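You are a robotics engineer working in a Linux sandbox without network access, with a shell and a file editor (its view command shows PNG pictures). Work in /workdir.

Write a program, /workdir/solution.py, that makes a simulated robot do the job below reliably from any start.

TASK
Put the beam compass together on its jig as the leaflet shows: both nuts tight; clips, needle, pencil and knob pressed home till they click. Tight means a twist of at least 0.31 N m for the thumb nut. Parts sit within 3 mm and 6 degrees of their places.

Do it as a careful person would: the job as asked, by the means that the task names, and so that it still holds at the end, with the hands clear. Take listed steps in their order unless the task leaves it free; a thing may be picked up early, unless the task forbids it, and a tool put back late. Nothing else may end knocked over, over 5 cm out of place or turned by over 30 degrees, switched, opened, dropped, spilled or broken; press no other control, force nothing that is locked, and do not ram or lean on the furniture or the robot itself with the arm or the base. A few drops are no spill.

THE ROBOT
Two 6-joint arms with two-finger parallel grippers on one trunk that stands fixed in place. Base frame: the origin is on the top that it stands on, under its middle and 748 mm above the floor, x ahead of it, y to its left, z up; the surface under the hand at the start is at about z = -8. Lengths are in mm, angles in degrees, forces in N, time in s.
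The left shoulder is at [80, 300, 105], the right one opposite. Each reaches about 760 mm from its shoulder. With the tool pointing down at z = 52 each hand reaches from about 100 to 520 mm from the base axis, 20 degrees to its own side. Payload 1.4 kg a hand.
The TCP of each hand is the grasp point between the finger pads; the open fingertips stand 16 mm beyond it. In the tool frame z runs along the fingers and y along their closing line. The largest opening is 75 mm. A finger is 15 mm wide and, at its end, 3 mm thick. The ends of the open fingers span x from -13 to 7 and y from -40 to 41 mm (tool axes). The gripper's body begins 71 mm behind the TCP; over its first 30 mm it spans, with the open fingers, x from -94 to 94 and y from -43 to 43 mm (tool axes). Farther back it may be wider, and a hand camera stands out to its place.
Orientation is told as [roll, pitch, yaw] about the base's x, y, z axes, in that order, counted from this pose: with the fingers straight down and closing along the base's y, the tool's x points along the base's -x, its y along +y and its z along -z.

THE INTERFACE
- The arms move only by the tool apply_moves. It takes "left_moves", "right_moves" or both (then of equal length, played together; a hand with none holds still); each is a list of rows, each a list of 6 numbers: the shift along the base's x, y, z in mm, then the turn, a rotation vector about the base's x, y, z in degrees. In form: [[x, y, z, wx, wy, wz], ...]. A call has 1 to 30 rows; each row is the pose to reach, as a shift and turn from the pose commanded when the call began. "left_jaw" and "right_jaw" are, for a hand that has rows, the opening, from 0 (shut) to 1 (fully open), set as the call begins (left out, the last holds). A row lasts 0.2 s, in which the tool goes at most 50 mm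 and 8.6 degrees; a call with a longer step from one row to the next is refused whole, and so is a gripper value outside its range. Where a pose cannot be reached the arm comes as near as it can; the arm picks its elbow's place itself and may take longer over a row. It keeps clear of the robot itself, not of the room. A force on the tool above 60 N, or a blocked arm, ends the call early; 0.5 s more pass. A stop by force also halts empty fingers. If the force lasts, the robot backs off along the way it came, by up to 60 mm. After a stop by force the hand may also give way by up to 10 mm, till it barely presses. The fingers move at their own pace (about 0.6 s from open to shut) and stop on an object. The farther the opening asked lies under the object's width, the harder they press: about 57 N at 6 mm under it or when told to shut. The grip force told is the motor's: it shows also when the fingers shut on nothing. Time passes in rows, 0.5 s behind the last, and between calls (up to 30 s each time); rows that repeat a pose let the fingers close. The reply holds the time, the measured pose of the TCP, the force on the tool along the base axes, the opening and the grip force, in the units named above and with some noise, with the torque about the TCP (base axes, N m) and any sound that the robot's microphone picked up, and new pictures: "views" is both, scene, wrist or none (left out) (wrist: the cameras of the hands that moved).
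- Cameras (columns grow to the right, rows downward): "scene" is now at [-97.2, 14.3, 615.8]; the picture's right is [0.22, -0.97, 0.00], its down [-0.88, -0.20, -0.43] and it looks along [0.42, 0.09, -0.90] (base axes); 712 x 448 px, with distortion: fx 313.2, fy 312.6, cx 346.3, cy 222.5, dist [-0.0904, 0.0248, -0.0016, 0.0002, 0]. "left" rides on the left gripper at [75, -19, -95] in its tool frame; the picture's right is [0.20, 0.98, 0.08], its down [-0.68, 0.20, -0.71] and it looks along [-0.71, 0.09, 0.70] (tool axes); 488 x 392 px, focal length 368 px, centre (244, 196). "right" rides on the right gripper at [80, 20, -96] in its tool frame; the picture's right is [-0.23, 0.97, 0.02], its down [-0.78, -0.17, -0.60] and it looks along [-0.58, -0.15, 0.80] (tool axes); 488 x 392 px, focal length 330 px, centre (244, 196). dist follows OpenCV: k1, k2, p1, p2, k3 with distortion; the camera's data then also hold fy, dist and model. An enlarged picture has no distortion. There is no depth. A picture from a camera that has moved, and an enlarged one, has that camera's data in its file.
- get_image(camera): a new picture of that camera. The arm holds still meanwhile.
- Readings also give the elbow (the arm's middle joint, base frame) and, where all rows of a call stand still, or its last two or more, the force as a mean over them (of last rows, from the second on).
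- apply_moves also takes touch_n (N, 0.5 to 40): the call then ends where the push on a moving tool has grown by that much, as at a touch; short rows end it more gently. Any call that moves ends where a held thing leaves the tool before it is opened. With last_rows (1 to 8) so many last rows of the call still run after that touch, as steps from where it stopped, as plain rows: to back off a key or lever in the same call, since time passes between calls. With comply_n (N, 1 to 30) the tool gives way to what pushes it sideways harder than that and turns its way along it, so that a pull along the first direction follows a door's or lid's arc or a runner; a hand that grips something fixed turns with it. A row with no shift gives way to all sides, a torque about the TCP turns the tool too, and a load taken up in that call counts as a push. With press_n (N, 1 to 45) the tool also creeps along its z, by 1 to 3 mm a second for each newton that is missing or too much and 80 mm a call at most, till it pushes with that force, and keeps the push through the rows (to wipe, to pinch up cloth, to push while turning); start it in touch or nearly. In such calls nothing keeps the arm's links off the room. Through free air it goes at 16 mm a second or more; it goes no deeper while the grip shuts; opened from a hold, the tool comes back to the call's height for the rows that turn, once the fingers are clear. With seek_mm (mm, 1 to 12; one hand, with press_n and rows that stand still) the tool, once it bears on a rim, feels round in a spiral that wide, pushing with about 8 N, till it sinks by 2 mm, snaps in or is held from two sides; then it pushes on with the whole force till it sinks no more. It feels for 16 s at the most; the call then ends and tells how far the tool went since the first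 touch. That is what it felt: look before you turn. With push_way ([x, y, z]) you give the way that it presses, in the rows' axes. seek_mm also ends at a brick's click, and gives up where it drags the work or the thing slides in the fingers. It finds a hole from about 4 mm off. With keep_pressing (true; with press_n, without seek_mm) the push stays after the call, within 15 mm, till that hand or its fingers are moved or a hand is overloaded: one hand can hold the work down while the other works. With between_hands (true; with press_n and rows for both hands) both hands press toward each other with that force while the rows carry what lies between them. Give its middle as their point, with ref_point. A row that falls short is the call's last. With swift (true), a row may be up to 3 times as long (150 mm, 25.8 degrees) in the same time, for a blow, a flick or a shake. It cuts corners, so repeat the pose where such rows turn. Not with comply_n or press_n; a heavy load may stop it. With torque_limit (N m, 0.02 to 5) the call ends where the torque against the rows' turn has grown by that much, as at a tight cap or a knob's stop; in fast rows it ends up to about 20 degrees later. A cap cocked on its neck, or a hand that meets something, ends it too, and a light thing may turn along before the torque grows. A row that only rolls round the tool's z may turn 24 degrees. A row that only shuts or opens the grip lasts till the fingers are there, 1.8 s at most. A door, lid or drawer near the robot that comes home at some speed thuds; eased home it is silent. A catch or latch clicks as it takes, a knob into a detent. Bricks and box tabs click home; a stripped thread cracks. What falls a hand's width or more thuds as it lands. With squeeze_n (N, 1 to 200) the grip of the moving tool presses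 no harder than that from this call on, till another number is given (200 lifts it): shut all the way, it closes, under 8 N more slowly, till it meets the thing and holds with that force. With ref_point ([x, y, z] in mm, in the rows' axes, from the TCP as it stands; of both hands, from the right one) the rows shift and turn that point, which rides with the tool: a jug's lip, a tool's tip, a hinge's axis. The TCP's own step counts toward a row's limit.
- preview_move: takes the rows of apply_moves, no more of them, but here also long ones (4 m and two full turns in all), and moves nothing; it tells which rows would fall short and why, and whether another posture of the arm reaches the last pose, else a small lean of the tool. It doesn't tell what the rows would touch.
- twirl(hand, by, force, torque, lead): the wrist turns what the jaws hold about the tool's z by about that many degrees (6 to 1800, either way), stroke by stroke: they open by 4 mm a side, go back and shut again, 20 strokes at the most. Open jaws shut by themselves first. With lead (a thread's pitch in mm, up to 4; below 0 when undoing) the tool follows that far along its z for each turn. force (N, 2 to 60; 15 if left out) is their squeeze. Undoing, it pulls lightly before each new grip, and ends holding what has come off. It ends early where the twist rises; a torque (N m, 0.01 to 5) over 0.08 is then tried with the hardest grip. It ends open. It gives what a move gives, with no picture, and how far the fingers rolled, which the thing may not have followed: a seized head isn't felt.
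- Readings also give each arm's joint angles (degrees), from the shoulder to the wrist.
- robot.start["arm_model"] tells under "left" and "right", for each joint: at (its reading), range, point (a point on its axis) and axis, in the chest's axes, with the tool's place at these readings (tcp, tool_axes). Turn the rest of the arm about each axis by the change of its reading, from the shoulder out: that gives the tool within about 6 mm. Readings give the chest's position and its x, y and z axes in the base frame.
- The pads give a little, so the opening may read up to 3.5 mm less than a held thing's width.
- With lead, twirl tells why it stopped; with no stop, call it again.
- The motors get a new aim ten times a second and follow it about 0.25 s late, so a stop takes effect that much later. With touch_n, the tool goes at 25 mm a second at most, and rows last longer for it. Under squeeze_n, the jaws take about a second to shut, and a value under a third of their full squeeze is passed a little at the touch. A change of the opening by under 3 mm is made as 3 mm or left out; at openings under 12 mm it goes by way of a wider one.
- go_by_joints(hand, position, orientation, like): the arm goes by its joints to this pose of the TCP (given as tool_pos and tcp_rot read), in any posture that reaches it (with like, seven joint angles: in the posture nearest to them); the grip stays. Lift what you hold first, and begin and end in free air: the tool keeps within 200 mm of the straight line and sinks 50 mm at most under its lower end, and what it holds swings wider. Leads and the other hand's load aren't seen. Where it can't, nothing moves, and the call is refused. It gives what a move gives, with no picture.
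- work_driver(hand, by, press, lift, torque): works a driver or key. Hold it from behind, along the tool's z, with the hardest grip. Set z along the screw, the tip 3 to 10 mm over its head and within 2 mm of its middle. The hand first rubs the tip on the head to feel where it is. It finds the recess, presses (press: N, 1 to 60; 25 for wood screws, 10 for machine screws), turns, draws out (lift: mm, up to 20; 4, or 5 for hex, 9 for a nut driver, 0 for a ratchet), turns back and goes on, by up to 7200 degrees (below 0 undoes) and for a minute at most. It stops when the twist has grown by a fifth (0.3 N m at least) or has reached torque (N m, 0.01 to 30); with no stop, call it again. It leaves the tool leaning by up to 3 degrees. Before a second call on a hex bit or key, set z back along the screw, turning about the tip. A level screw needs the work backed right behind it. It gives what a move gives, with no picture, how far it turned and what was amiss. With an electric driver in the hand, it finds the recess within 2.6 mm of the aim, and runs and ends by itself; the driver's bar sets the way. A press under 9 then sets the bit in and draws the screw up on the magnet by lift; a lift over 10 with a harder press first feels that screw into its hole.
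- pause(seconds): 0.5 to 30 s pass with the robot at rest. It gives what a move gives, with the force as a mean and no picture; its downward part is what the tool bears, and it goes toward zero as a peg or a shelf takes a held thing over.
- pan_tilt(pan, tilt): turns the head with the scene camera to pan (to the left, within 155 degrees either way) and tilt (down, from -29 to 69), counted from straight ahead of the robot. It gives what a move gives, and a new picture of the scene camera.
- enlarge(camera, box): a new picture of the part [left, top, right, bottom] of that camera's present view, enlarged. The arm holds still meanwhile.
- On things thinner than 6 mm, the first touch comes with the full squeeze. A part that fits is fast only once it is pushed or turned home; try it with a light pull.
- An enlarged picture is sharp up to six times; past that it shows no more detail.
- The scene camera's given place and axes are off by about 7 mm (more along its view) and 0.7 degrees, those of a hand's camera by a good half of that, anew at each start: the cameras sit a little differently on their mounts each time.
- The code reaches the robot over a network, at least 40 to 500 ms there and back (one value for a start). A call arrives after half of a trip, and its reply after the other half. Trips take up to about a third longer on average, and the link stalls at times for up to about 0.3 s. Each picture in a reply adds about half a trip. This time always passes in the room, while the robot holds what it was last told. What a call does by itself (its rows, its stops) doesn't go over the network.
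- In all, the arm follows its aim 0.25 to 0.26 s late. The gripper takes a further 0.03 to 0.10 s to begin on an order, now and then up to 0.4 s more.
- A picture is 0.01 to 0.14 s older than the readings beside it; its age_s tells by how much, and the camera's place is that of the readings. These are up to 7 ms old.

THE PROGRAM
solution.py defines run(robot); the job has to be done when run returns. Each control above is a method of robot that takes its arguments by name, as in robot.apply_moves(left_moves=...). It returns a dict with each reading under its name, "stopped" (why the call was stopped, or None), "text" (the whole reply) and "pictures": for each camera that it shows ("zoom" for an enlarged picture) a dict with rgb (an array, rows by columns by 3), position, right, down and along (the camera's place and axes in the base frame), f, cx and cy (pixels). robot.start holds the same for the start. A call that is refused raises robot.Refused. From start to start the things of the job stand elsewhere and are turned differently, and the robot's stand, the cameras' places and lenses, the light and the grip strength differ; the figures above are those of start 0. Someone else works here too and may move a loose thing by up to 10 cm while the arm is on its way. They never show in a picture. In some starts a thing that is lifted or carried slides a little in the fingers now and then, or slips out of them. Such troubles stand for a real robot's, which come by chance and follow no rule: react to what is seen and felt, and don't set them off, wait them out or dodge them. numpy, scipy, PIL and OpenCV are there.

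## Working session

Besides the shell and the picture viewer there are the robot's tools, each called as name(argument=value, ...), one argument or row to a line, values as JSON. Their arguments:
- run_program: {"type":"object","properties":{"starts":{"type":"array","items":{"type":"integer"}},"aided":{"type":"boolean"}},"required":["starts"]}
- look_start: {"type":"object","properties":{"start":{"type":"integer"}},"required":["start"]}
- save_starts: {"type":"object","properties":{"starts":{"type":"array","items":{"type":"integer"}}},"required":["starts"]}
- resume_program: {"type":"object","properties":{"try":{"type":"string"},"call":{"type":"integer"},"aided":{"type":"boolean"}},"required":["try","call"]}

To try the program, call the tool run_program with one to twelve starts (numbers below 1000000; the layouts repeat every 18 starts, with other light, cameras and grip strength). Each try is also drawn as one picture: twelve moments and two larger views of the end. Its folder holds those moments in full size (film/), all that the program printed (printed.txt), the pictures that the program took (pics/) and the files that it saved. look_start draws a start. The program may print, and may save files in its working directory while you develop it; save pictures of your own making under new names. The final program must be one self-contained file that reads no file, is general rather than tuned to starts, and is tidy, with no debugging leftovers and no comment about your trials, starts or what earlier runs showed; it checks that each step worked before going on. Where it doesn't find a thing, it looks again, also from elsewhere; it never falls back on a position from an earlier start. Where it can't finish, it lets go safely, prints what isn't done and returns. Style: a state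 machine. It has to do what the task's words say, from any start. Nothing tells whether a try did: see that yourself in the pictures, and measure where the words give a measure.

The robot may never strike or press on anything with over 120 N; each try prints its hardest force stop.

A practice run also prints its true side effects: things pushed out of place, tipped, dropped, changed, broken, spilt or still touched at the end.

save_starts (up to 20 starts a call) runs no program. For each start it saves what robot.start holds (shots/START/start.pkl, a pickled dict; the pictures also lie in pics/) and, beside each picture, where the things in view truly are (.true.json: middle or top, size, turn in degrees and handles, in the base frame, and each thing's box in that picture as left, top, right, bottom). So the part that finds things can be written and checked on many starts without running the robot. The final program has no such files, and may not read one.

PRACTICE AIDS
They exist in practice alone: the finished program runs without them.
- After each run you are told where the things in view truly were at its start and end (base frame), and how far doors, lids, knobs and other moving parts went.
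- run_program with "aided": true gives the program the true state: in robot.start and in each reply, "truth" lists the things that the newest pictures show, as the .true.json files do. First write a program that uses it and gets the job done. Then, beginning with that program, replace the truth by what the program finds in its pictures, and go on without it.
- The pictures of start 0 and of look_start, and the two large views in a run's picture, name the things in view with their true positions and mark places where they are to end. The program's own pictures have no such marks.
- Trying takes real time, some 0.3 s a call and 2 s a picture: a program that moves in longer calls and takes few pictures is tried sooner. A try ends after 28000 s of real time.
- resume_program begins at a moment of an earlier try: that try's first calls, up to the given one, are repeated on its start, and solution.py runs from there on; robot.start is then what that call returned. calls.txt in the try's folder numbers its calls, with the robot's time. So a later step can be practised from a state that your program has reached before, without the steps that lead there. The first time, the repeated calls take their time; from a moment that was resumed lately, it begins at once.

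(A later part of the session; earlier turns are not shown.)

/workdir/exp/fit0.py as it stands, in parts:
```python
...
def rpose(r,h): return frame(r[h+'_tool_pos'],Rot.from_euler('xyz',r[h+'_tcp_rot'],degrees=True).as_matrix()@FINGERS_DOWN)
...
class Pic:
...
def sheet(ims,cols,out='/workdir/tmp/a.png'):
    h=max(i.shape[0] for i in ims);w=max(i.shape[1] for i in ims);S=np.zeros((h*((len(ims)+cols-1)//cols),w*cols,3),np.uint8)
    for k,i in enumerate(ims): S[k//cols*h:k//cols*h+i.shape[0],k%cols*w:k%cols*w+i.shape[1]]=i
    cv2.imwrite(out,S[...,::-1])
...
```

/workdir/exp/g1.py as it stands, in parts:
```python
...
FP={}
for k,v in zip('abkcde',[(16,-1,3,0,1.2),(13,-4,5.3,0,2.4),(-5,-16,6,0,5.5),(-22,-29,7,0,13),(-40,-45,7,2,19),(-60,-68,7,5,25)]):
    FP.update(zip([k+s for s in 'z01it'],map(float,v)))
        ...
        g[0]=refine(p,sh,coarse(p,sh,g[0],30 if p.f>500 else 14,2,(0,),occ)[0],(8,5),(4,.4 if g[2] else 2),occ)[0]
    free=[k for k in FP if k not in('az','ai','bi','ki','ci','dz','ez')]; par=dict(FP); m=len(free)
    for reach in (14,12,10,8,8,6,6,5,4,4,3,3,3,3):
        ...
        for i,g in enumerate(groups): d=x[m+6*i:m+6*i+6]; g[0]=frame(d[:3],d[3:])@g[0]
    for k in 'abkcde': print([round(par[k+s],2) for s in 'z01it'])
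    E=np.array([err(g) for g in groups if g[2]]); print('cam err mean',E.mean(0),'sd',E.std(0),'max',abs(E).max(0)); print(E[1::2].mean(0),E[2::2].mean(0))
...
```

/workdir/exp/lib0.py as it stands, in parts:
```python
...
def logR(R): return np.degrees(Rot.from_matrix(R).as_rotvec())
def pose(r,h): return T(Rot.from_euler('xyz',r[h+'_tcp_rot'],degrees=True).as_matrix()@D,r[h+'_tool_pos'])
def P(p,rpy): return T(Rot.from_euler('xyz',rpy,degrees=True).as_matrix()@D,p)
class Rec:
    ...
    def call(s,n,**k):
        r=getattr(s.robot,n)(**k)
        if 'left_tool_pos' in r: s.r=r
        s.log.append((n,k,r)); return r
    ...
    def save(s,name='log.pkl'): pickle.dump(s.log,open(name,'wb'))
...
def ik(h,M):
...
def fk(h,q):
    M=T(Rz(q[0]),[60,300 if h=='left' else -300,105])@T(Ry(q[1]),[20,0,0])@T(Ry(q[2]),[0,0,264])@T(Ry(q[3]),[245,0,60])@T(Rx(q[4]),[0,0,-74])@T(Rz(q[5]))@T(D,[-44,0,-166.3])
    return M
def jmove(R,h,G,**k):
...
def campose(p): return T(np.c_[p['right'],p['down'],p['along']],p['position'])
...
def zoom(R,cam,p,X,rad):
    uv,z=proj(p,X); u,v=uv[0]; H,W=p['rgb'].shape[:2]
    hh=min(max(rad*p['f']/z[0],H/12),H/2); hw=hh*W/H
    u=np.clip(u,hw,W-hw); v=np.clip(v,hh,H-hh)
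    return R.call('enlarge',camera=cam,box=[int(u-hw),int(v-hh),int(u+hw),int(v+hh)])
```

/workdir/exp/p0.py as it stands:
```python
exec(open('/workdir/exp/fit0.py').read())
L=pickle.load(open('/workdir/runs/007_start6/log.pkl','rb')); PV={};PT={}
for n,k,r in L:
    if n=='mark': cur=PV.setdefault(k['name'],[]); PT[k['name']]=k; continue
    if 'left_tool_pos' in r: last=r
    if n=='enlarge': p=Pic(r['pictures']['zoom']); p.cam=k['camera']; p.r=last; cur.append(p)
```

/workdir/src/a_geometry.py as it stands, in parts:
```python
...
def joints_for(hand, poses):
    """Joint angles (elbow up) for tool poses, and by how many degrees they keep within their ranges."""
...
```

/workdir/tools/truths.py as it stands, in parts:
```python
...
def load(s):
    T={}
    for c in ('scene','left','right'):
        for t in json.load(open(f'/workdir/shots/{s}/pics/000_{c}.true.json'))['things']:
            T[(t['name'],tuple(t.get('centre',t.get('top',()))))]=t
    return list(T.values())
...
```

View /workdir/tmp/a.png

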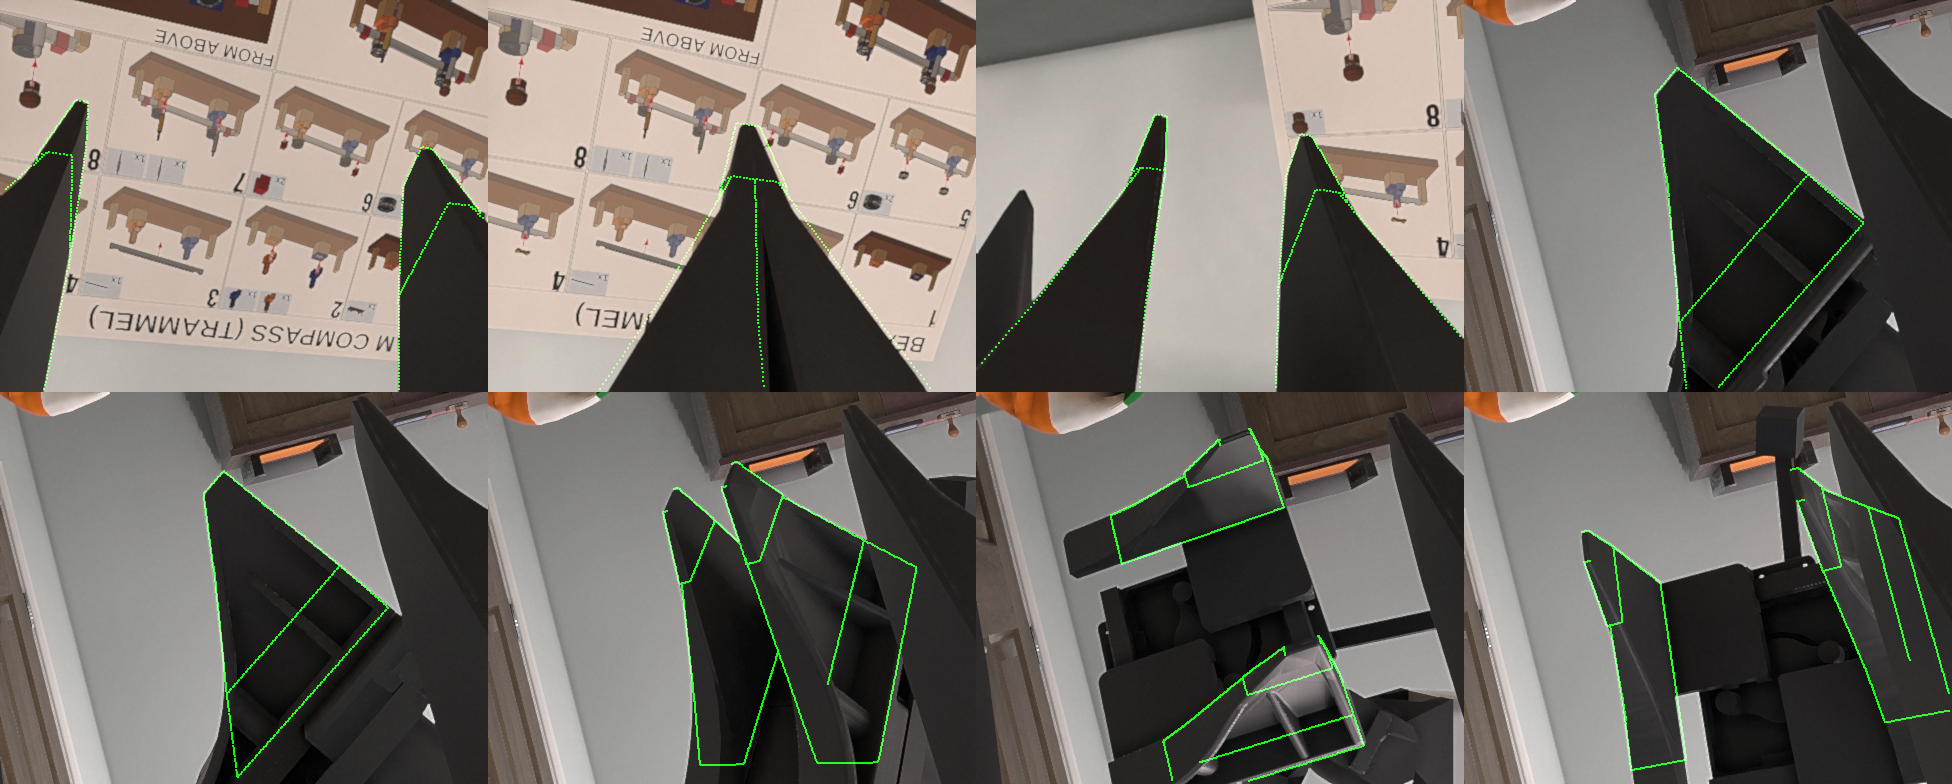

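```bash
cd /workdir && export OMP_NUM_THREADS=1 && sed -i "s/own\[:4\]/[own[0],own[2],own[3]]/; s/not in('az','ai','bi','ki','ci','dz','ez')/not in('az','ai','bi','ki','cz','bz','dz','ez')/; s/(16,-1,3,0,1.2),(13,-4,5.3,0,2.4),(-5,-16,6,0,5.5),(-22,-29,7,0,13),(-40,-45,7,2,19)/(16,-4,4.5,0,1.2),(14,-5.5,6,0,2.4),(-6,-22,6.5,0,5),(-22,-36,7,0,11),(-40,-52,7,2,18)/; s/round(par\[k+s\],2)/round(float(par[k+s]),2)/" exp/g1.py && python exp/g1.py && python -c "
import cv2
a=cv2.imread('tmp/a.png'); cv2.imwrite('tmp/a.png',a[:392])
" && cat > exp/t.py <<'E'
exec(open('/workdir/exp/p0.py').read())
import glob
print([ (n,len(PV[n])) for n in PV])
print(sorted(glob.glob('runs/00[235]*/pics/*.png')))
E
python exp/t.py
```

```text
[16.0, -2.87, 2.94, 0.0, -0.58]
[14.0, -5.21, 6.11, 0.0, 2.87]
[-2.67, -19.79, 6.21, 0.0, 5.46]
[-22.0, -36.99, 6.7, 1.3, 10.44]
[-40.0, -53.36, 6.88, 2.37, 18.66]
[-60.0, -71.23, 4.45, 3.21, 28.05]
cam err mean [ 0.45 -0.22  0.84  0.01  0.01  0.01] sd [2.59 2.62 4.74 0.09 0.09 0.13] max [ 7.74  7.14 16.55  0.19  0.25  0.29]
[0.1  0.29 1.72 0.   0.   0.03] [ 0.75 -0.69 -0.11  0.01  0.01 -0.  ]
[('needle head', 6), ('pressure pad', 6), ('thumb nut', 6), ('compass beam', 6), ('end clip', 5), ('wooden knob', 5), ('compass needle', 2), ('holder pencil', 1), ('gripper', 10)]
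['runs/002_start0/pics/000_left.png', 'runs/002_start0/pics/000_right.png', 'runs/002_start0/pics/000_scene.png', 'runs/002_start0/pics/001_scene.png', 'runs/002_start0/pics/002_zoom.png', 'runs/002_start0/pics/003_zoom.png', 'runs/002_start0/pics/004_zoom.png', 'runs/002_start0/pics/005_zoom.png', 'runs/002_start0/pics/006_zoom.png', 'runs/003_start0/pics/000_left.png', 'runs/003_start0/pics/000_right.png', 'runs/003_start0/pics/000_scene.png', 'runs/003_start0/pics/001_scene.png', 'runs/003_start0/pics/002_zoom.png', 'runs/003_start0/pics/003_zoom.png', 'runs/003_start0/pics/004_zoom.png', 'runs/003_start0/pics/005_zoom.png', 'runs/003_start0/pics/006_zoom.png', 'runs/003_start0/pics/007_zoom.png', 'runs/003_start0/pics/008_zoom.png', 'runs/003_start0/pics/009_zoom.png', 'runs/003_start0/pics/010_zoom.png', 'runs/003_start0/pics/011_zoom.png', 'runs/003_start0/pics/012_zoom.png', 'runs/003_start0/pics/013_zoom.png', 'runs/003_start0/pics/014_zoom.png', 'runs/003_start0/pics/015_zoom.png', 'runs/003_start0/pics/016_zoom.png', 'runs/003_start0/pics/017_zoom.png', 'runs/003_start0/pics/018_zoom.png', 'runs/003_start0/pics/019_zoom.png', 'runs/005_start0/pics/000_left.png', 'runs/005_start0/pics/000_right.png', 'runs/005_start0/pics/000_scene.png', 'runs/005_start0/pics/077_left.png', 'runs/005_start0/pics/078_left.png', 'runs/005_start0/pics/079_left.png', 'runs/005_start0/pics/081_left.png', 'runs/005_start0/pics/082_zoom.png']
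```

View /workdir/tmp/a.png

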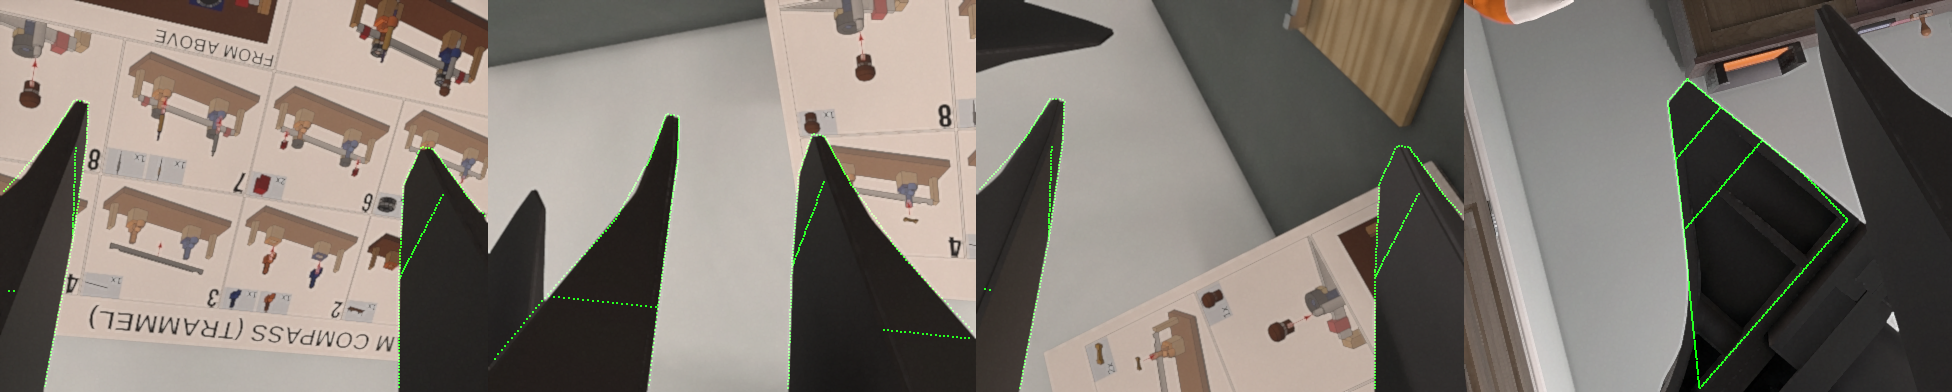

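```bash
cd /workdir && cat > exp/e4.py <<'E'
def jrows(R,h,Q,**k):
    C=R.cmd[h]; Ms=[fk(h,q) for q in Q]
    rows=[[float(v) for v in np.r_[M[:3,3]-C[:3,3],logR(M[:3,:3]@C[:3,:3].T)]] for M in Ms]
    R.cmd[h]=Ms[-1]; r=R.call('apply_moves',**{h+'_moves':rows},**k); r['cmd']=Q[-1]; return r
def run(robot):
    R=Rec(robot); rng=np.random.default_rng(1)
    R.cmd={h:pose(R.r,h) for h in('left','right')}
    X={h:np.linalg.inv(pose(R.r,h))@campose(R.r['pictures'][h]) for h in R.cmd}
    for h,sg in (('left',1),('right',-1)): jmove(R,h,P([330,sg*400,230],[0,-30,0]))
    r=R.call('pan_tilt',pan=-20,tilt=52); sc=r['pictures']['scene']; truth=r['truth']
    h='right'
    for name in ['compass needle','holder pencil']:
        t=[t for t in truth if t['name']==name][-1]; c0=np.array(t['centre']); rad=62
        R.log.append(('mark',t,None)); zoom(R,'scene',sc,c0,rad)
        G=[];dirs=[]
        for it in range(20000):
            M=P([0,0,0],[rng.uniform(-80,80),rng.uniform(-80,60),rng.uniform(-180,180)])
            C=M@X[h]; d=C[:3,:3]@np.array([-0.05,-.33,1]); d/=np.linalg.norm(d)
            M[:3,3]=c0-d*rng.uniform(200,330)-C[:3,3]; C=M@X[h]
            if M[2,3]<165 or C[2,3]<165 or M[2,2]>0 or M[0,3]>450 or M[0,3]<40 or abs(M[1,3])>520 or d[2]<-.75: continue
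            q=ik(h,M)
            if q is None or q[1]<-50 or abs(q[0])>100 or (M[2,3]-80*M[2,0]-70*M[2,2])<190: continue
            if all(d@e<np.cos(np.radians(25)) for e in dirs): G.append(M);dirs.append(d)
            if len(G)==4: break
        while G:
            q=ik(h,R.cmd[h]); G.sort(key=lambda M:np.linalg.norm(ik(h,M)-q)); M=G.pop(0)
            r=jmove(R,h,M,views='wrist'); zoom(R,h,r['pictures'][h],c0,rad)
    jmove(R,h,P([330,-400,230],[0,-30,0]))
    for h,o,sg in (('left','right',1),('right','left',-1)):
        R.log.append(('mark',{'name':'own '+h},None))
        jmove(R,h,P([330,sg*480,300],[0,-90,sg*30]))
        for jaw in (1,.55,.3,.17):
            R.call('apply_moves',**{h+'_moves':[[0]*6]*6,h+'_jaw':jaw}); p=R.call('get_image',camera=h)['pictures'][h]; zoom(R,h,p,pose(R.r,h)[:3,3],14+jaw*28)
    for h,o,sg in (('left','right',1),('right','left',-1)):
        R.log.append(('mark',{'name':'portrait '+h},None))
        jmove(R,o,P([300,-sg*130,260],[0,-70,sg*90]),**{o+'_jaw':1})
        for rpy in ([0,-35,0],[0,-45,-50],[-70,0,0],[-50,-30,-90],[0,-70,-80],[0,-90,-30],[-40,-20,30]):
            G=P([300,0,300],np.array(rpy)*[sg,1,sg])
            if ik(h,G) is None: continue
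            jmove(R,h,G,**{h+'_jaw':.3}); R.call('pause',seconds=1)
            p=R.call('get_image',camera=o)['pictures'][o]; M=pose(R.r,h)
            zoom(R,o,p,M[:3,3]-5*M[:3,2]-5*M[:3,0],48)
        for hh,s in ((h,sg),(o,-sg)): jmove(R,hh,P([330,s*400,260],[0,-30,0]))
    R.log.append(('mark',{'name':'friction'},None))
    for h,G in (('left',P([280,250,150],[0,-3,0])),('right',P([400,-100,190],[0,-40,60]))):
        jmove(R,h,G); q=ik(h,G); sg=np.array([1,1,-1,1,1,1.])
        def go(ds,tag): r=jrows(R,h,[q+sg*d for d in ds]); r['tag']=(h,tag)
        go([-1,-2,-3],'-3'); go([-2,-1,0],'0+'); go([0]*10,'wait')
        for d in (.1,.2,.3,.6,1): go([d],d)
        go([2,3],3); go([2,1,0],'0-')
        for d in (-.1,-.2,-.3,-.6,-1): go([d],d)
        go(np.linspace(-1,3,20),'slow+'); go(np.linspace(3,0,20),'slow-')
        for d in (.3,.6,.9,1.2,1.5,2,2.5,3): go([d],d)
        go([3*(-1)**i*(1-i/14) for i in range(15)],'dither')
        go([3*(-1)**(i//2)*(1-i/28) for i in range(29)],'dither2')
    R.save()
E
cat exp/lib0.py exp/e4.py > solution.py
```

```text
(no output)
```

run_program(
  starts=[14,5,0],
  aided=true,
)

```text
start 14: the program crashed; ended at 167 s after 109 calls; force stops 0; side effects: none; picture: runs/008_start14/film.png
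truly, at the start (base frame, mm): needle head middle [344.0, 161.0, 22.0], turned 137.0 degrees; pencil head middle [356.0, 350.0, 31.0], turned 72.0 degrees; compass beam middle [264.0, -263.0, 20.0], turned 1.0 degrees; pressure pad middle [258.0, 320.0, 17.0], turned -77.0 degrees; pressure pad middle [276.0, 242.0, 17.0], turned -77.0 degrees; thumb nut middle [161.0, 281.0, 12.0], turned 173.0 degrees; end clip middle [142.0, -195.0, 12.0], turned 1.0 degrees; thumb nut middle [239.0, 213.0, 12.0], turned -113.0 degrees; end clip middle [319.0, -163.0, 12.0], turned 136.0 degrees; compass needle middle [150.0, -209.0, 58.0], turned 111.0 degrees; holder pencil middle [153.0, -177.0, 63.0], turned 50.0 degrees; wooden knob middle [134.0, -110.0, 8.0], turned -24.0 degrees; head board middle [273.0, 282.0, 5.0], turned -77.0 degrees; beam board middle [263.0, -219.0, 27.0], turned -89.0 degrees; white t-shirt middle [294.0, -536.0, 35.0], its own corners (two of the hem, then the upper outer ends) [[294.0, -474.0, 2.0], [298.0, -537.0, 2.0], [199.0, -574.0, 1.0], [372.0, -488.0, 2.0]], the middle of its top edge [289.0, -627.0, 4.0], 19% lying open; laundry tray middle [288.0, -535.0, 23.0], turned -91.0 degrees
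truly, at the end (base frame, mm): needle head middle [344.0, 161.0, 22.0], turned 137.0 degrees; pencil head middle [356.0, 350.0, 31.0], turned 72.0 degrees; compass beam middle [264.0, -263.0, 20.0], turned 1.0 degrees; pressure pad middle [258.0, 320.0, 17.0], turned -77.0 degrees; pressure pad middle [276.0, 242.0, 17.0], turned -77.0 degrees; thumb nut middle [161.0, 281.0, 12.0], turned 173.0 degrees; end clip middle [142.0, -195.0, 12.0], turned 1.0 degrees; thumb nut middle [239.0, 213.0, 12.0], turned -113.0 degrees; end clip middle [319.0, -163.0, 12.0], turned 136.0 degrees; compass needle middle [150.0, -209.0, 58.0], turned 111.0 degrees; holder pencil middle [153.0, -177.0, 63.0], turned 50.0 degrees; wooden knob middle [134.0, -110.0, 8.0], turned -24.0 degrees; head board middle [273.0, 282.0, 5.0], turned -77.0 degrees; white t-shirt middle [294.0, -536.0, 35.0], its own corners (two of the hem, then the upper outer ends) [[294.0, -474.0, 2.0], [298.0, -537.0, 2.0], [199.0, -574.0, 1.0], [372.0, -488.0, 2.0]], the middle of its top edge [289.0, -627.0, 4.0], 19% lying open; compass jig middle [234.0, 26.0, 38.0], turned -91.0 degrees; laundry tray middle [288.0, -535.0, 23.0], turned -91.0 degrees
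Traceback (most recent call last):
  File "solution.py", line 134, in run
    go([3*(-1)**i*(1-i/14) for i in range(15)],'dither')
    ~~^^^^^^^^^^^^^^^^^^^^^^^^^^^^^^^^^^^^^^^^^^^^^^^^^^
  File "solution.py", line 127, in go
    def go(ds,tag): r=jrows(R,h,[q+sg*d for d in ds]); r['tag']=(h,tag)
                      ~~~~~^^^^^^^^^^^^^^^^^^^^^^^^^^
  File "solution.py", line 84, in jrows
    R.cmd[h]=Ms[-1]; r=R.call('apply_moves',**{h+'_moves':rows},**k); r['cmd']=Q[-1]; return r
                       ~~~~~~^^^^^^^^^^^^^^^^^^^^^^^^^^^^^^^^^^^^^^^
  File "solution.py", line 17, in call
    r=getattr(s.robot,n)(**k)
Refused: row 2 steps farther than a row can; nothing moved

start 5: the program crashed; ended at 137 s after 107 calls; force stops 0; side effects: none; picture: runs/008_start5/film.png
truly, at the start (base frame, mm): needle head middle [381.0, 98.0, 17.0], turned 63.0 degrees; pencil head middle [382.0, 242.0, 26.0], turned 178.0 degrees; compass beam middle [318.0, -308.0, 15.0], turned -179.0 degrees; pressure pad middle [311.0, 290.0, 11.0], turned -101.0 degrees; pressure pad middle [296.0, 211.0, 11.0], turned -101.0 degrees; thumb nut middle [282.0, 318.0, 6.0], turned 155.0 degrees; end clip middle [303.0, -171.0, -2.0], turned -100.0 degrees; thumb nut middle [376.0, 163.0, 6.0], turned -86.0 degrees; end clip middle [164.0, -259.0, -2.0], turned 66.0 degrees; compass needle middle [189.0, -213.0, 52.0], turned 79.0 degrees; holder pencil middle [215.0, -278.0, 59.0], turned 94.0 degrees; wooden knob middle [354.0, -204.0, 11.0], turned 128.0 degrees; head board middle [310.0, 249.0, -1.0], turned -101.0 degrees; beam board middle [317.0, -262.0, 22.0], turned -89.0 degrees; flag middle [382.0, 530.0, 9.0], its own corners [[350.0, 455.0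, -5.0], [324.0, 553.0, -8.0], [332.0, 618.0, -8.0], [476.0, 492.0, -7.0]], 36% lying open; white t-shirt middle [302.0, -560.0, 30.0], its own corners (two of the hem, then the upper outer ends) [[305.0, -498.0, -4.0], [306.0, -561.0, -4.0], [206.0, -595.0, -4.0], [382.0, -515.0, -4.0]], the middle of its top edge [295.0, -650.0, -2.0], 19% lying open
truly, at the end (base frame, mm): needle head middle [381.0, 98.0, 17.0], turned 63.0 degrees; pencil head middle [382.0, 242.0, 26.0], turned 178.0 degrees; compass beam middle [318.0, -308.0, 15.0], turned -179.0 degrees; pressure pad middle [311.0, 290.0, 11.0], turned -101.0 degrees; pressure pad middle [296.0, 211.0, 11.0], turned -101.0 degrees; thumb nut middle [282.0, 318.0, 6.0], turned 155.0 degrees; end clip middle [303.0, -171.0, -2.0], turned -100.0 degrees; thumb nut middle [376.0, 163.0, 6.0], turned -86.0 degrees; end clip middle [164.0, -259.0, -2.0], turned 66.0 degrees; compass needle middle [189.0, -213.0, 52.0], turned 79.0 degrees; holder pencil middle [215.0, -278.0, 59.0], turned 94.0 degrees; wooden knob middle [354.0, -204.0, 11.0], turned 128.0 degrees; head board middle [310.0, 249.0, -1.0], turned -101.0 degrees; white t-shirt middle [302.0, -560.0, 30.0], its own corners (two of the hem, then the upper outer ends) [[305.0, -498.0, -4.0], [306.0, -561.0, -4.0], [206.0, -595.0, -4.0], [382.0, -515.0, -4.0]], the middle of its top edge [295.0, -650.0, -2.0], 19% lying open; compass jig middle [261.0, 3.0, 33.0], turned -93.0 degrees; beam board middle [317.0, -262.0, 22.0], turned -89.0 degrees
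Traceback (most recent call last):
  File "solution.py", line 134, in run
    go([3*(-1)**i*(1-i/14) for i in range(15)],'dither')
    ~~^^^^^^^^^^^^^^^^^^^^^^^^^^^^^^^^^^^^^^^^^^^^^^^^^^
  File "solution.py", line 127, in go
    def go(ds,tag): r=jrows(R,h,[q+sg*d for d in ds]); r['tag']=(h,tag)
                      ~~~~~^^^^^^^^^^^^^^^^^^^^^^^^^^
  File "solution.py", line 84, in jrows
    R.cmd[h]=Ms[-1]; r=R.call('apply_moves',**{h+'_moves':rows},**k); r['cmd']=Q[-1]; return r
                       ~~~~~~^^^^^^^^^^^^^^^^^^^^^^^^^^^^^^^^^^^^^^^
  File "solution.py", line 17, in call
    r=getattr(s.robot,n)(**k)
Refused: row 2 steps farther than a row can; nothing moved

start 0: the program crashed; ended at 155 s after 119 calls; force stops 0; side effects: none; picture: runs/008_start0/film.png
truly, at the start (base frame, mm): needle head middle [433.0, 241.0, 31.0], turned 9.0 degrees; pencil head middle [418.0, 399.0, 21.0], turned -126.0 degrees; compass beam middle [354.0, -254.0, 19.0], turned 179.0 degrees; pressure pad middle [381.0, 340.0, 14.0], turned -104.0 degrees; pressure pad middle [365.0, 272.0, 14.0], turned -104.0 degrees; thumb nut middle [241.0, 392.0, 0.0], turned -175.0 degrees; end clip middle [209.0, -158.0, 9.0], turned 161.0 degrees; thumb nut middle [218.0, 304.0, 0.0], turned 68.0 degrees; end clip middle [280.0, -139.0, 9.0], turned 130.0 degrees; compass needle middle [232.0, -153.0, 62.0], turned -91.0 degrees; holder pencil middle [235.0, -220.0, 67.0], turned -2.0 degrees; wooden knob middle [407.0, -66.0, 5.0], turned 167.0 degrees; head board middle [378.0, 305.0, 1.0], turned -104.0 degrees; beam board middle [355.0, -204.0, 27.0], turned -91.0 degrees; white t-shirt middle [359.0, -505.0, 32.0], its own corners (two of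 the hem, then the upper outer ends) [[360.0, -443.0, -2.0], [363.0, -506.0, -2.0], [264.0, -542.0, -2.0], [438.0, -458.0, -2.0]], the middle of its top edge [354.0, -595.0, 0.0], 19% lying open; laundry tray middle [353.0, -504.0, 22.0], turned -91.0 degrees
truly, at the end (base frame, mm): needle head middle [433.0, 241.0, 31.0], turned 9.0 degrees; pencil head middle [418.0, 399.0, 21.0], turned -126.0 degrees; compass beam middle [354.0, -254.0, 19.0], turned 179.0 degrees; pressure pad middle [381.0, 340.0, 14.0], turned -104.0 degrees; pressure pad middle [365.0, 272.0, 14.0], turned -104.0 degrees; thumb nut middle [241.0, 392.0, 0.0], turned -175.0 degrees; end clip middle [209.0, -158.0, 9.0], turned 161.0 degrees; thumb nut middle [218.0, 304.0, 0.0], turned 68.0 degrees; end clip middle [280.0, -139.0, 9.0], turned 130.0 degrees; compass needle middle [232.0, -153.0, 62.0], turned -91.0 degrees; holder pencil middle [235.0, -220.0, 67.0], turned -2.0 degrees; wooden knob middle [407.0, -66.0, 5.0], turned 167.0 degrees; head board middle [378.0, 305.0, 1.0], turned -104.0 degrees; compass jig middle [306.0, 57.0, 39.0], turned -91.0 degrees; white t-shirt middle [359.0, -505.0, 32.0], its own corners (two of the hem, then the upper outer ends) [[360.0, -443.0, -2.0], [363.0, -506.0, -2.0], [264.0, -542.0, -2.0], [438.0, -458.0, -2.0]], the middle of its top edge [354.0, -595.0, 0.0], 19% lying open; laundry tray middle [353.0, -504.0, 22.0], turned -91.0 degrees
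Traceback (most recent call last):
  File "solution.py", line 134, in run
    go([3*(-1)**i*(1-i/14) for i in range(15)],'dither')
    ~~^^^^^^^^^^^^^^^^^^^^^^^^^^^^^^^^^^^^^^^^^^^^^^^^^^
  File "solution.py", line 127, in go
    def go(ds,tag): r=jrows(R,h,[q+sg*d for d in ds]); r['tag']=(h,tag)
                      ~~~~~^^^^^^^^^^^^^^^^^^^^^^^^^^
  File "solution.py", line 84, in jrows
    R.cmd[h]=Ms[-1]; r=R.call('apply_moves',**{h+'_moves':rows},**k); r['cmd']=Q[-1]; return r
                       ~~~~~~^^^^^^^^^^^^^^^^^^^^^^^^^^^^^^^^^^^^^^^
  File "solution.py", line 17, in call
    r=getattr(s.robot,n)(**k)
Refused: row 2 steps farther than a row can; nothing moved
```

```bash
cd /workdir && ls runs/008_start14 && sed -n '20,24p;100,102p' runs/008_start14/calls.txt | cut -c1-400; cat $(ls runs/008_start14/pics/*zoom.json | head -1)
python - <<'E'
s=open('exp/e4.py').read()
s=s.replace("go([3*(-1)**i*","go([1.8*(-1)**i*").replace("go([3*(-1)**(i//2)","go([1.8*(-1)**(i//2)")
s=s.replace("def run(robot):\n    R=Rec(robot); rng","def run(robot):\n    R=Rec(robot)\n    try: main(R,robot)\n    except Exception as e: print(repr(e))\n    R.save()\ndef main(R,robot):\n    rng")
open('exp/e4.py','w').write(s)
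E
cat exp/lib0.py exp/e4.py > solution.py
```

```text
calls.txt
film
film.png
pics
printed.txt
solution.py
20 30.9 s enlarge
21 33.2 s apply_moves
22 33.5 s get_image
23 33.9 s enlarge
24 36.8 s apply_moves
100 158.9 s apply_moves
101 159.9 s apply_moves
102 160.8 s apply_moves
{"position": [-84.6, -27.4, 632.1], "right": [-0.3415, -0.9399, 0.0], "down": [-0.7398, 0.2688, -0.6168], "along": [0.5797, -0.2106, -0.7871], "f": 2098.6, "cx": 49.2, "cy": -222.4, "age_s": 0.022}
```

run_program(
  starts=[14,0],
  aided=true,
)

```text
start 14: the program ran to its end; ended at 227 s after 138 calls; force stops 0; side effects: none; picture: runs/009_start14/film.png
truly, at the start (base frame, mm): needle head middle [344.0, 161.0, 22.0], turned 137.0 degrees; pencil head middle [356.0, 350.0, 31.0], turned 72.0 degrees; compass beam middle [264.0, -263.0, 20.0], turned 1.0 degrees; pressure pad middle [258.0, 320.0, 17.0], turned -77.0 degrees; pressure pad middle [276.0, 242.0, 17.0], turned -77.0 degrees; thumb nut middle [161.0, 281.0, 12.0], turned 173.0 degrees; end clip middle [142.0, -195.0, 12.0], turned 1.0 degrees; thumb nut middle [239.0, 213.0, 12.0], turned -113.0 degrees; end clip middle [319.0, -163.0, 12.0], turned 136.0 degrees; compass needle middle [150.0, -209.0, 58.0], turned 111.0 degrees; holder pencil middle [153.0, -177.0, 63.0], turned 50.0 degrees; wooden knob middle [134.0, -110.0, 8.0], turned -24.0 degrees; head board middle [273.0, 282.0, 5.0], turned -77.0 degrees; beam board middle [263.0, -219.0, 27.0], turned -89.0 degrees; white t-shirt middle [294.0, -536.0, 35.0], its own corners (two of the hem, then the upper outer ends) [[294.0, -474.0, 2.0], [298.0, -537.0, 2.0], [199.0, -574.0, 1.0], [372.0, -488.0, 2.0]], the middle of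 its top edge [289.0, -627.0, 4.0], 19% lying open; laundry tray middle [288.0, -535.0, 23.0], turned -91.0 degrees
truly, at the end (base frame, mm): needle head middle [344.0, 161.0, 22.0], turned 137.0 degrees; pencil head middle [356.0, 350.0, 31.0], turned 72.0 degrees; compass beam middle [264.0, -263.0, 20.0], turned 1.0 degrees; pressure pad middle [258.0, 320.0, 17.0], turned -77.0 degrees; pressure pad middle [276.0, 242.0, 17.0], turned -77.0 degrees; thumb nut middle [161.0, 281.0, 12.0], turned 173.0 degrees; end clip middle [142.0, -195.0, 12.0], turned 1.0 degrees; thumb nut middle [239.0, 213.0, 12.0], turned -113.0 degrees; end clip middle [319.0, -163.0, 12.0], turned 136.0 degrees; compass needle middle [150.0, -209.0, 58.0], turned 111.0 degrees; holder pencil middle [153.0, -177.0, 63.0], turned 50.0 degrees; wooden knob middle [134.0, -110.0, 8.0], turned -24.0 degrees; head board middle [273.0, 282.0, 5.0], turned -77.0 degrees; compass leaflet middle [559.0, -2.0, 129.0], turned -92.0 degrees; beam board middle [263.0, -219.0, 27.0], turned -89.0 degrees; compass jig middle [234.0, 26.0, 38.0], turned -91.0 degrees

start 0: the program ran to its end; ended at 209 s after 148 calls; force stops 0; side effects: none; picture: runs/009_start0/film.png
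truly, at the start (base frame, mm): needle head middle [433.0, 241.0, 31.0], turned 9.0 degrees; pencil head middle [418.0, 399.0, 21.0], turned -126.0 degrees; compass beam middle [354.0, -254.0, 19.0], turned 179.0 degrees; pressure pad middle [381.0, 340.0, 14.0], turned -104.0 degrees; pressure pad middle [365.0, 272.0, 14.0], turned -104.0 degrees; thumb nut middle [241.0, 392.0, 0.0], turned -175.0 degrees; end clip middle [209.0, -158.0, 9.0], turned 161.0 degrees; thumb nut middle [218.0, 304.0, 0.0], turned 68.0 degrees; end clip middle [280.0, -139.0, 9.0], turned 130.0 degrees; compass needle middle [232.0, -153.0, 62.0], turned -91.0 degrees; holder pencil middle [235.0, -220.0, 67.0], turned -2.0 degrees; wooden knob middle [407.0, -66.0, 5.0], turned 167.0 degrees; head board middle [378.0, 305.0, 1.0], turned -104.0 degrees; beam board middle [355.0, -204.0, 27.0], turned -91.0 degrees; white t-shirt middle [359.0, -505.0, 32.0], its own corners (two of the hem, then the upper outer ends) [[360.0, -443.0, -2.0], [363.0, -506.0, -2.0], [264.0, -542.0, -2.0], [438.0, -458.0, -2.0]], the middle of its top edge [354.0, -595.0, 0.0], 19% lying open; laundry tray middle [353.0, -504.0, 22.0], turned -91.0 degrees
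truly, at the end (base frame, mm): needle head middle [433.0, 241.0, 31.0], turned 9.0 degrees; pencil head middle [418.0, 399.0, 21.0], turned -126.0 degrees; compass beam middle [354.0, -254.0, 19.0], turned 179.0 degrees; pressure pad middle [381.0, 340.0, 14.0], turned -104.0 degrees; pressure pad middle [365.0, 272.0, 14.0], turned -104.0 degrees; thumb nut middle [241.0, 392.0, 0.0], turned -175.0 degrees; end clip middle [209.0, -158.0, 9.0], turned 161.0 degrees; thumb nut middle [218.0, 304.0, 0.0], turned 68.0 degrees; end clip middle [280.0, -139.0, 9.0], turned 130.0 degrees; compass needle middle [232.0, -153.0, 62.0], turned -91.0 degrees; holder pencil middle [235.0, -220.0, 67.0], turned -2.0 degrees; wooden knob middle [407.0, -66.0, 5.0], turned 167.0 degrees; head board middle [378.0, 305.0, 1.0], turned -104.0 degrees; beam board middle [355.0, -204.0, 27.0], turned -91.0 degrees; compass jig middle [306.0, 57.0, 39.0], turned -91.0 degrees; compass leaflet middle [627.0, 42.0, 125.0], turned -90.0 degrees
```

```bash
cd /workdir && export OMP_NUM_THREADS=1 && cat > exp/p2.py <<'E'
exec(open('/workdir/exp/fit0.py').read())
def loadrun(d):
    L=pickle.load(open(f'/workdir/runs/{d}/log.pkl','rb')); PV={};PT={}
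    for n,k,r in L:
        if n=='mark': cur=PV.setdefault(k['name'],[]); PT[k['name']]=k; continue
        if 'left_tool_pos' in r: last=r
        if n=='enlarge': p=Pic(r['pictures']['zoom']); p.cam=k['camera']; p.r=last; cur.append(p)
    return L,PV,PT
E
cat > exp/t.py <<'E'
exec(open('/workdir/exp/p2.py').read())
def qr(r,h):
    a=np.array(r[h+'_joint angles']); s=1 if h=='left' else -1
    return np.array([-s*a[0],a[1],a[3]-90,a[4]-90,s*(a[5]-90),s*a[6]])
ims=[]
for d in ('009_start14','009_start0'):
    L,PV,PT=loadrun(d); t=0
    for n,k,r in L:
        if r and 'tag' in r and (d=='009_start14' or r['tag'][1] in('0+','0-','dither2')):
            h=r['tag'][0]; q=joints_for(h,rpose(r,h))[0]
            if r['tag'][1]=='0+': q0=r['cmd']
            if r['tag'][1]!='-3': print(r['tag'],'pos',(q-q0)*[1,1,-1,1,1,1],'lag',(r['cmd']-q)*[1,1,-1,1,1,1],r[h+'_wrist_force'],round(r['time_s']-t,1))
        if r and 'time_s' in r: t=r['time_s']
    print([(n,len(v)) for n,v in PV.items()])
    ims+=[p.rgb[:392,:488] if p.cam!='scene' else p.rgb[28:420,112:600] for n in ('compass needle','holder pencil') for p in PV[n]]
sheet([cv2.resize(i,None,fx=.66,fy=.66,interpolation=cv2.INTER_AREA) for i in ims],6)
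E
python exp/t.py
```

```text
('left', '0+') pos [-0.44 -0.74 -1.48 -1.23 -0.96 -0.66] lag [0.44 0.74 1.48 1.23 0.96 0.66] [-4.9, -0.6, -4.9] 1.3
('left', 'wait') pos [-0.43 -0.75 -1.45 -0.97 -0.89 -0.47] lag [0.43 0.75 1.45 0.97 0.89 0.47] [-4.4, 0.2, -4.0] 2.8
('left', 0.1) pos [-0.42 -0.61 -0.97 -0.77 -0.55 -0.38] lag [0.52 0.71 1.07 0.87 0.65 0.48] [-5.2, -0.1, -4.1] 1.0
('left', 0.2) pos [-0.43 -0.53 -0.91 -0.67 -0.47 -0.37] lag [0.63 0.73 1.11 0.87 0.67 0.57] [-4.0, -0.6, -2.9] 1.0
('left', 0.3) pos [ 0.09 -0.56 -1.   -0.76 -0.58 -0.5 ] lag [0.21 0.86 1.3  1.06 0.88 0.8 ] [-3.5, -0.4, -3.6] 1.0
('left', 0.6) pos [ 0.02 -0.39 -0.64 -0.27 -0.1  -0.02] lag [0.58 0.99 1.24 0.87 0.7  0.62] [-5.1, 0.0, -4.0] 1.0
('left', 1) pos [ 0.52  0.11 -0.23  0.04  0.35  0.38] lag [0.48 0.89 1.23 0.96 0.65 0.62] [-4.5, 0.9, -3.9] 0.9
('left', 3) pos [2.29 2.09 1.84 1.91 2.18 2.34] lag [0.71 0.91 1.16 1.09 0.82 0.66] [-5.2, -0.3, -4.0] 1.2
('left', '0-') pos [0.18 1.47 1.24 1.2  0.97 1.04] lag [-0.18 -1.47 -1.24 -1.2  -0.97 -1.04] [5.3, -0.3, 4.1] 1.4
('left', -0.1) pos [0.19 1.17 0.86 0.88 0.81 0.72] lag [-0.29 -1.27 -0.96 -0.98 -0.91 -0.82] [5.4, 0.2, 3.3] 0.9
('left', -0.2) pos [0.06 1.15 0.9  0.84 0.82 0.45] lag [-0.26 -1.35 -1.1  -1.04 -1.02 -0.65] [5.7, -0.5, 2.5] 1.0
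('left', -0.3) pos [0.15 0.9  0.57 0.68 0.42 0.25] lag [-0.45 -1.2  -0.87 -0.98 -0.72 -0.55] [6.0, -1.0, 3.4] 1.0
('left', -0.6) pos [ 0.04  0.76  0.57  0.5   0.37 -0.03] lag [-0.64 -1.36 -1.17 -1.1  -0.97 -0.57] [5.6, 0.6, 2.4] 0.9
('left', -1) pos [-0.14 -0.14 -0.18 -0.08 -0.23 -0.66] lag [-0.86 -0.86 -0.82 -0.92 -0.77 -0.34] [4.4, 0.9, 3.1] 1.0
('left', 'slow+') pos [2.38 1.95 1.75 1.97 2.18 2.44] lag [0.62 1.05 1.25 1.03 0.82 0.56] [-5.7, 0.4, -3.1] 4.7
('left', 'slow-') pos [0.38 0.88 0.68 0.8  0.86 0.83] lag [-0.38 -0.88 -0.68 -0.8  -0.86 -0.83] [4.4, -0.3, 2.8] 4.8
('left', 0.3) pos [0.43 0.95 0.73 0.77 0.85 0.68] lag [-0.13 -0.65 -0.43 -0.47 -0.55 -0.38] [3.2, 0.1, 0.9] 1.0
('left', 0.6) pos [0.55 0.93 0.66 0.74 0.95 0.66] lag [ 0.05 -0.33 -0.06 -0.14 -0.35 -0.06] [2.2, 0.3, 2.0] 0.9
('left', 0.9) pos [0.7  0.88 0.61 0.75 0.95 0.71] lag [ 0.2   0.02  0.29  0.15 -0.05  0.19] [-0.3, -0.3, -0.1] 1.0
('left', 1.2) pos [0.8  0.87 0.62 0.77 0.95 0.71] lag [0.4  0.33 0.58 0.43 0.25 0.49] [-1.1, -0.6, -1.6] 0.9
('left', 1.5) pos [0.92 0.97 0.73 0.9  1.04 0.99] lag [0.58 0.53 0.77 0.6  0.46 0.51] [-3.3, -0.8, -0.9] 1.0
('left', 2) pos [1.78 1.3  0.96 1.22 1.06 1.24] lag [0.22 0.7  1.04 0.78 0.94 0.76] [-5.2, 0.6, -3.0] 1.0
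('left', 2.5) pos [2.03 1.6  1.17 1.59 1.68 1.59] lag [0.47 0.9  1.33 0.91 0.82 0.91] [-6.4, -0.2, -3.8] 0.9
('left', 3) pos [2.65 2.11 1.99 2.12 2.15 2.07] lag [0.35 0.89 1.01 0.88 0.85 0.93] [-5.5, -0.9, -3.8] 1.0
('left', 'dither') pos [0.15 0.54 0.66 0.81 0.38 0.06] lag [-0.15 -0.54 -0.66 -0.81 -0.38 -0.06] [3.5, -1.0, 2.0] 3.8
('left', 'dither2') pos [ 0.01  0.02 -0.15  0.05  0.05 -0.21] lag [-0.01 -0.02  0.15 -0.05 -0.05  0.21] [0.7, 1.0, -0.2] 6.6
('right', '0+') pos [-0.73 -1.14 -1.58 -1.21 -0.68 -0.57] lag [0.73 1.14 1.58 1.21 0.68 0.57] [-5.6, -2.5, -4.9] 1.4
('right', 'wait') pos [-0.7  -1.14 -1.61 -1.08 -0.6  -0.45] lag [0.7  1.14 1.61 1.08 0.6  0.45] [-6.2, -2.0, -5.4] 2.7
('right', 0.1) pos [-0.49 -1.02 -1.44 -0.99 -0.55 -0.38] lag [0.59 1.12 1.54 1.09 0.65 0.48] [-5.4, -2.2, -4.2] 1.0
('right', 0.2) pos [-0.43 -0.92 -1.28 -0.77 -0.49 -0.29] lag [0.63 1.12 1.48 0.97 0.69 0.49] [-5.0, -1.5, -4.6] 1.0
('right', 0.3) pos [-0.21 -0.77 -1.28 -0.81 -0.52 -0.34] lag [0.51 1.07 1.58 1.11 0.82 0.64] [-5.9, -2.9, -4.9] 1.2
('right', 0.6) pos [ 0.37 -0.71 -1.   -0.59 -0.51 -0.09] lag [0.23 1.31 1.6  1.19 1.11 0.69] [-4.6, -2.0, -3.9] 0.9
('right', 1) pos [ 0.72 -0.08 -0.39 -0.01 -0.12  0.02] lag [0.28 1.08 1.39 1.01 1.12 0.98] [-6.0, -3.4, -5.6] 1.0
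('right', 3) pos [2.8  2.02 1.74 1.92 1.89 2.  ] lag [0.2  0.98 1.26 1.08 1.11 1.  ] [-6.5, -3.4, -4.3] 1.2
('right', '0-') pos [0.5  1.7  1.39 1.35 0.88 1.01] lag [-0.5  -1.7  -1.39 -1.35 -0.88 -1.01] [5.4, 3.1, 4.4] 1.4
('right', -0.1) pos [0.44 1.49 1.09 0.96 0.42 0.48] lag [-0.54 -1.59 -1.19 -1.06 -0.52 -0.58] [6.5, 2.4, 3.7] 1.0
('right', -0.2) pos [0.3  1.45 1.09 0.9  0.24 0.31] lag [-0.5  -1.65 -1.29 -1.1  -0.44 -0.51] [6.4, 2.5, 3.8] 1.0
('right', -0.3) pos [-0.05  1.09  0.54  0.69  0.4   0.35] lag [-0.25 -1.39 -0.84 -0.99 -0.7  -0.65] [6.2, 2.6, 3.6] 0.9
('right', -0.6) pos [-0.28  0.97  0.4   0.34  0.29  0.17] lag [-0.32 -1.57 -1.   -0.94 -0.89 -0.77] [4.8, 3.8, 1.6] 1.0
('right', -1) pos [-0.77  0.06 -0.62 -0.41 -0.16 -0.15] lag [-0.23 -1.06 -0.38 -0.59 -0.84 -0.85] [4.3, 2.0, 1.7] 1.2
('right', 'slow+') pos [2.69 2.08 2.   2.43 1.77 2.28] lag [0.31 0.92 1.   0.57 1.23 0.72] [-6.0, -2.3, -4.4] 4.8
('right', 'slow-') pos [0.27 1.27 0.96 0.95 1.03 1.04] lag [-0.27 -1.27 -0.96 -0.95 -1.03 -1.04] [5.4, 1.7, 3.1] 5.0
('right', 0.3) pos [0.29 1.2  0.83 0.8  0.91 0.84] lag [ 0.01 -0.9  -0.53 -0.5  -0.61 -0.54] [3.7, 1.2, 1.6] 1.0
('right', 0.6) pos [0.33 1.26 0.88 0.87 1.03 0.92] lag [ 0.27 -0.66 -0.28 -0.27 -0.43 -0.32] [2.2, 1.0, 0.3] 0.9
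('right', 0.9) pos [0.61 1.21 0.8  0.79 0.95 0.91] lag [ 0.29 -0.31  0.1   0.11 -0.05 -0.01] [-0.3, -0.3, -0.7] 1.0
('right', 1.2) pos [0.6  1.29 0.88 0.89 1.1  1.04] lag [ 0.6  -0.09  0.32  0.31  0.1   0.16] [-2.2, -0.7, -2.1] 1.0
('right', 1.5) pos [1.08 1.27 0.83 0.83 1.06 0.96] lag [0.42 0.23 0.67 0.67 0.44 0.54] [-2.0, -1.2, -1.8] 1.0
('right', 2) pos [1.6  1.37 0.93 1.14 1.14 1.22] lag [0.4  0.63 1.07 0.86 0.86 0.78] [-4.3, -1.7, -3.5] 0.9
('right', 2.5) pos [2.31 1.41 1.06 1.42 1.24 1.75] lag [0.19 1.09 1.44 1.08 1.26 0.75] [-6.1, -2.7, -4.0] 1.0
('right', 3) pos [2.75 1.89 1.53 1.98 1.7  2.17] lag [0.25 1.11 1.47 1.02 1.3  0.83] [-5.8, -3.1, -4.8] 1.0
('right', 'dither') pos [0.09 0.84 0.42 0.59 0.25 0.23] lag [-0.09 -0.84 -0.42 -0.59 -0.25 -0.23] [2.2, 0.2, 0.9] 3.7
('right', 'dither2') pos [-0.09  0.09 -0.21  0.09  0.03  0.14] lag [ 0.09 -0.09  0.21 -0.09 -0.03 -0.14] [1.2, 0.1, 0.8] 6.6
[('compass needle', 1), ('holder pencil', 3), ('own left', 4), ('own right', 4), ('portrait left', 5), ('portrait right', 5), ('friction', 0)]
('left', '0+') pos [ 0.08 -0.32 -0.83 -0.85 -0.84 -1.58] lag [-0.08  0.32  0.83  0.85  0.84  1.58] [-4.6, 0.6, -4.1] 1.3
('left', '0-') pos [0.48 1.16 1.13 1.14 0.72 0.83] lag [-0.48 -1.16 -1.13 -1.14 -0.72 -0.83] [4.9, -0.7, 3.9] 1.2
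('left', 'dither2') pos [ 0.09  0.39 -0.14  0.09  0.07 -0.29] lag [-0.09 -0.39  0.14 -0.09 -0.07  0.29] [1.1, -0.2, -1.2] 6.4
('right', '0+') pos [-0.52 -0.96 -1.44 -0.97 -0.85 -0.86] lag [0.52 0.96 1.44 0.97 0.85 0.86] [-5.7, -2.2, -4.9] 1.2
('right', '0-') pos [0.27 1.33 0.95 1.25 0.83 1.18] lag [-0.27 -1.33 -0.95 -1.25 -0.83 -1.18] [5.8, 1.7, 3.2] 1.2
('right', 'dither2') pos [ 0.03  0.11 -0.51 -0.17 -0.28 -0.01] lag [-0.03 -0.11  0.51  0.17  0.28  0.01] [0.7, 0.1, -0.7] 6.4
[('compass needle', 5), ('holder pencil', 4), ('own left', 4), ('own right', 4), ('portrait left', 5), ('portrait right', 5), ('friction', 0)]
```

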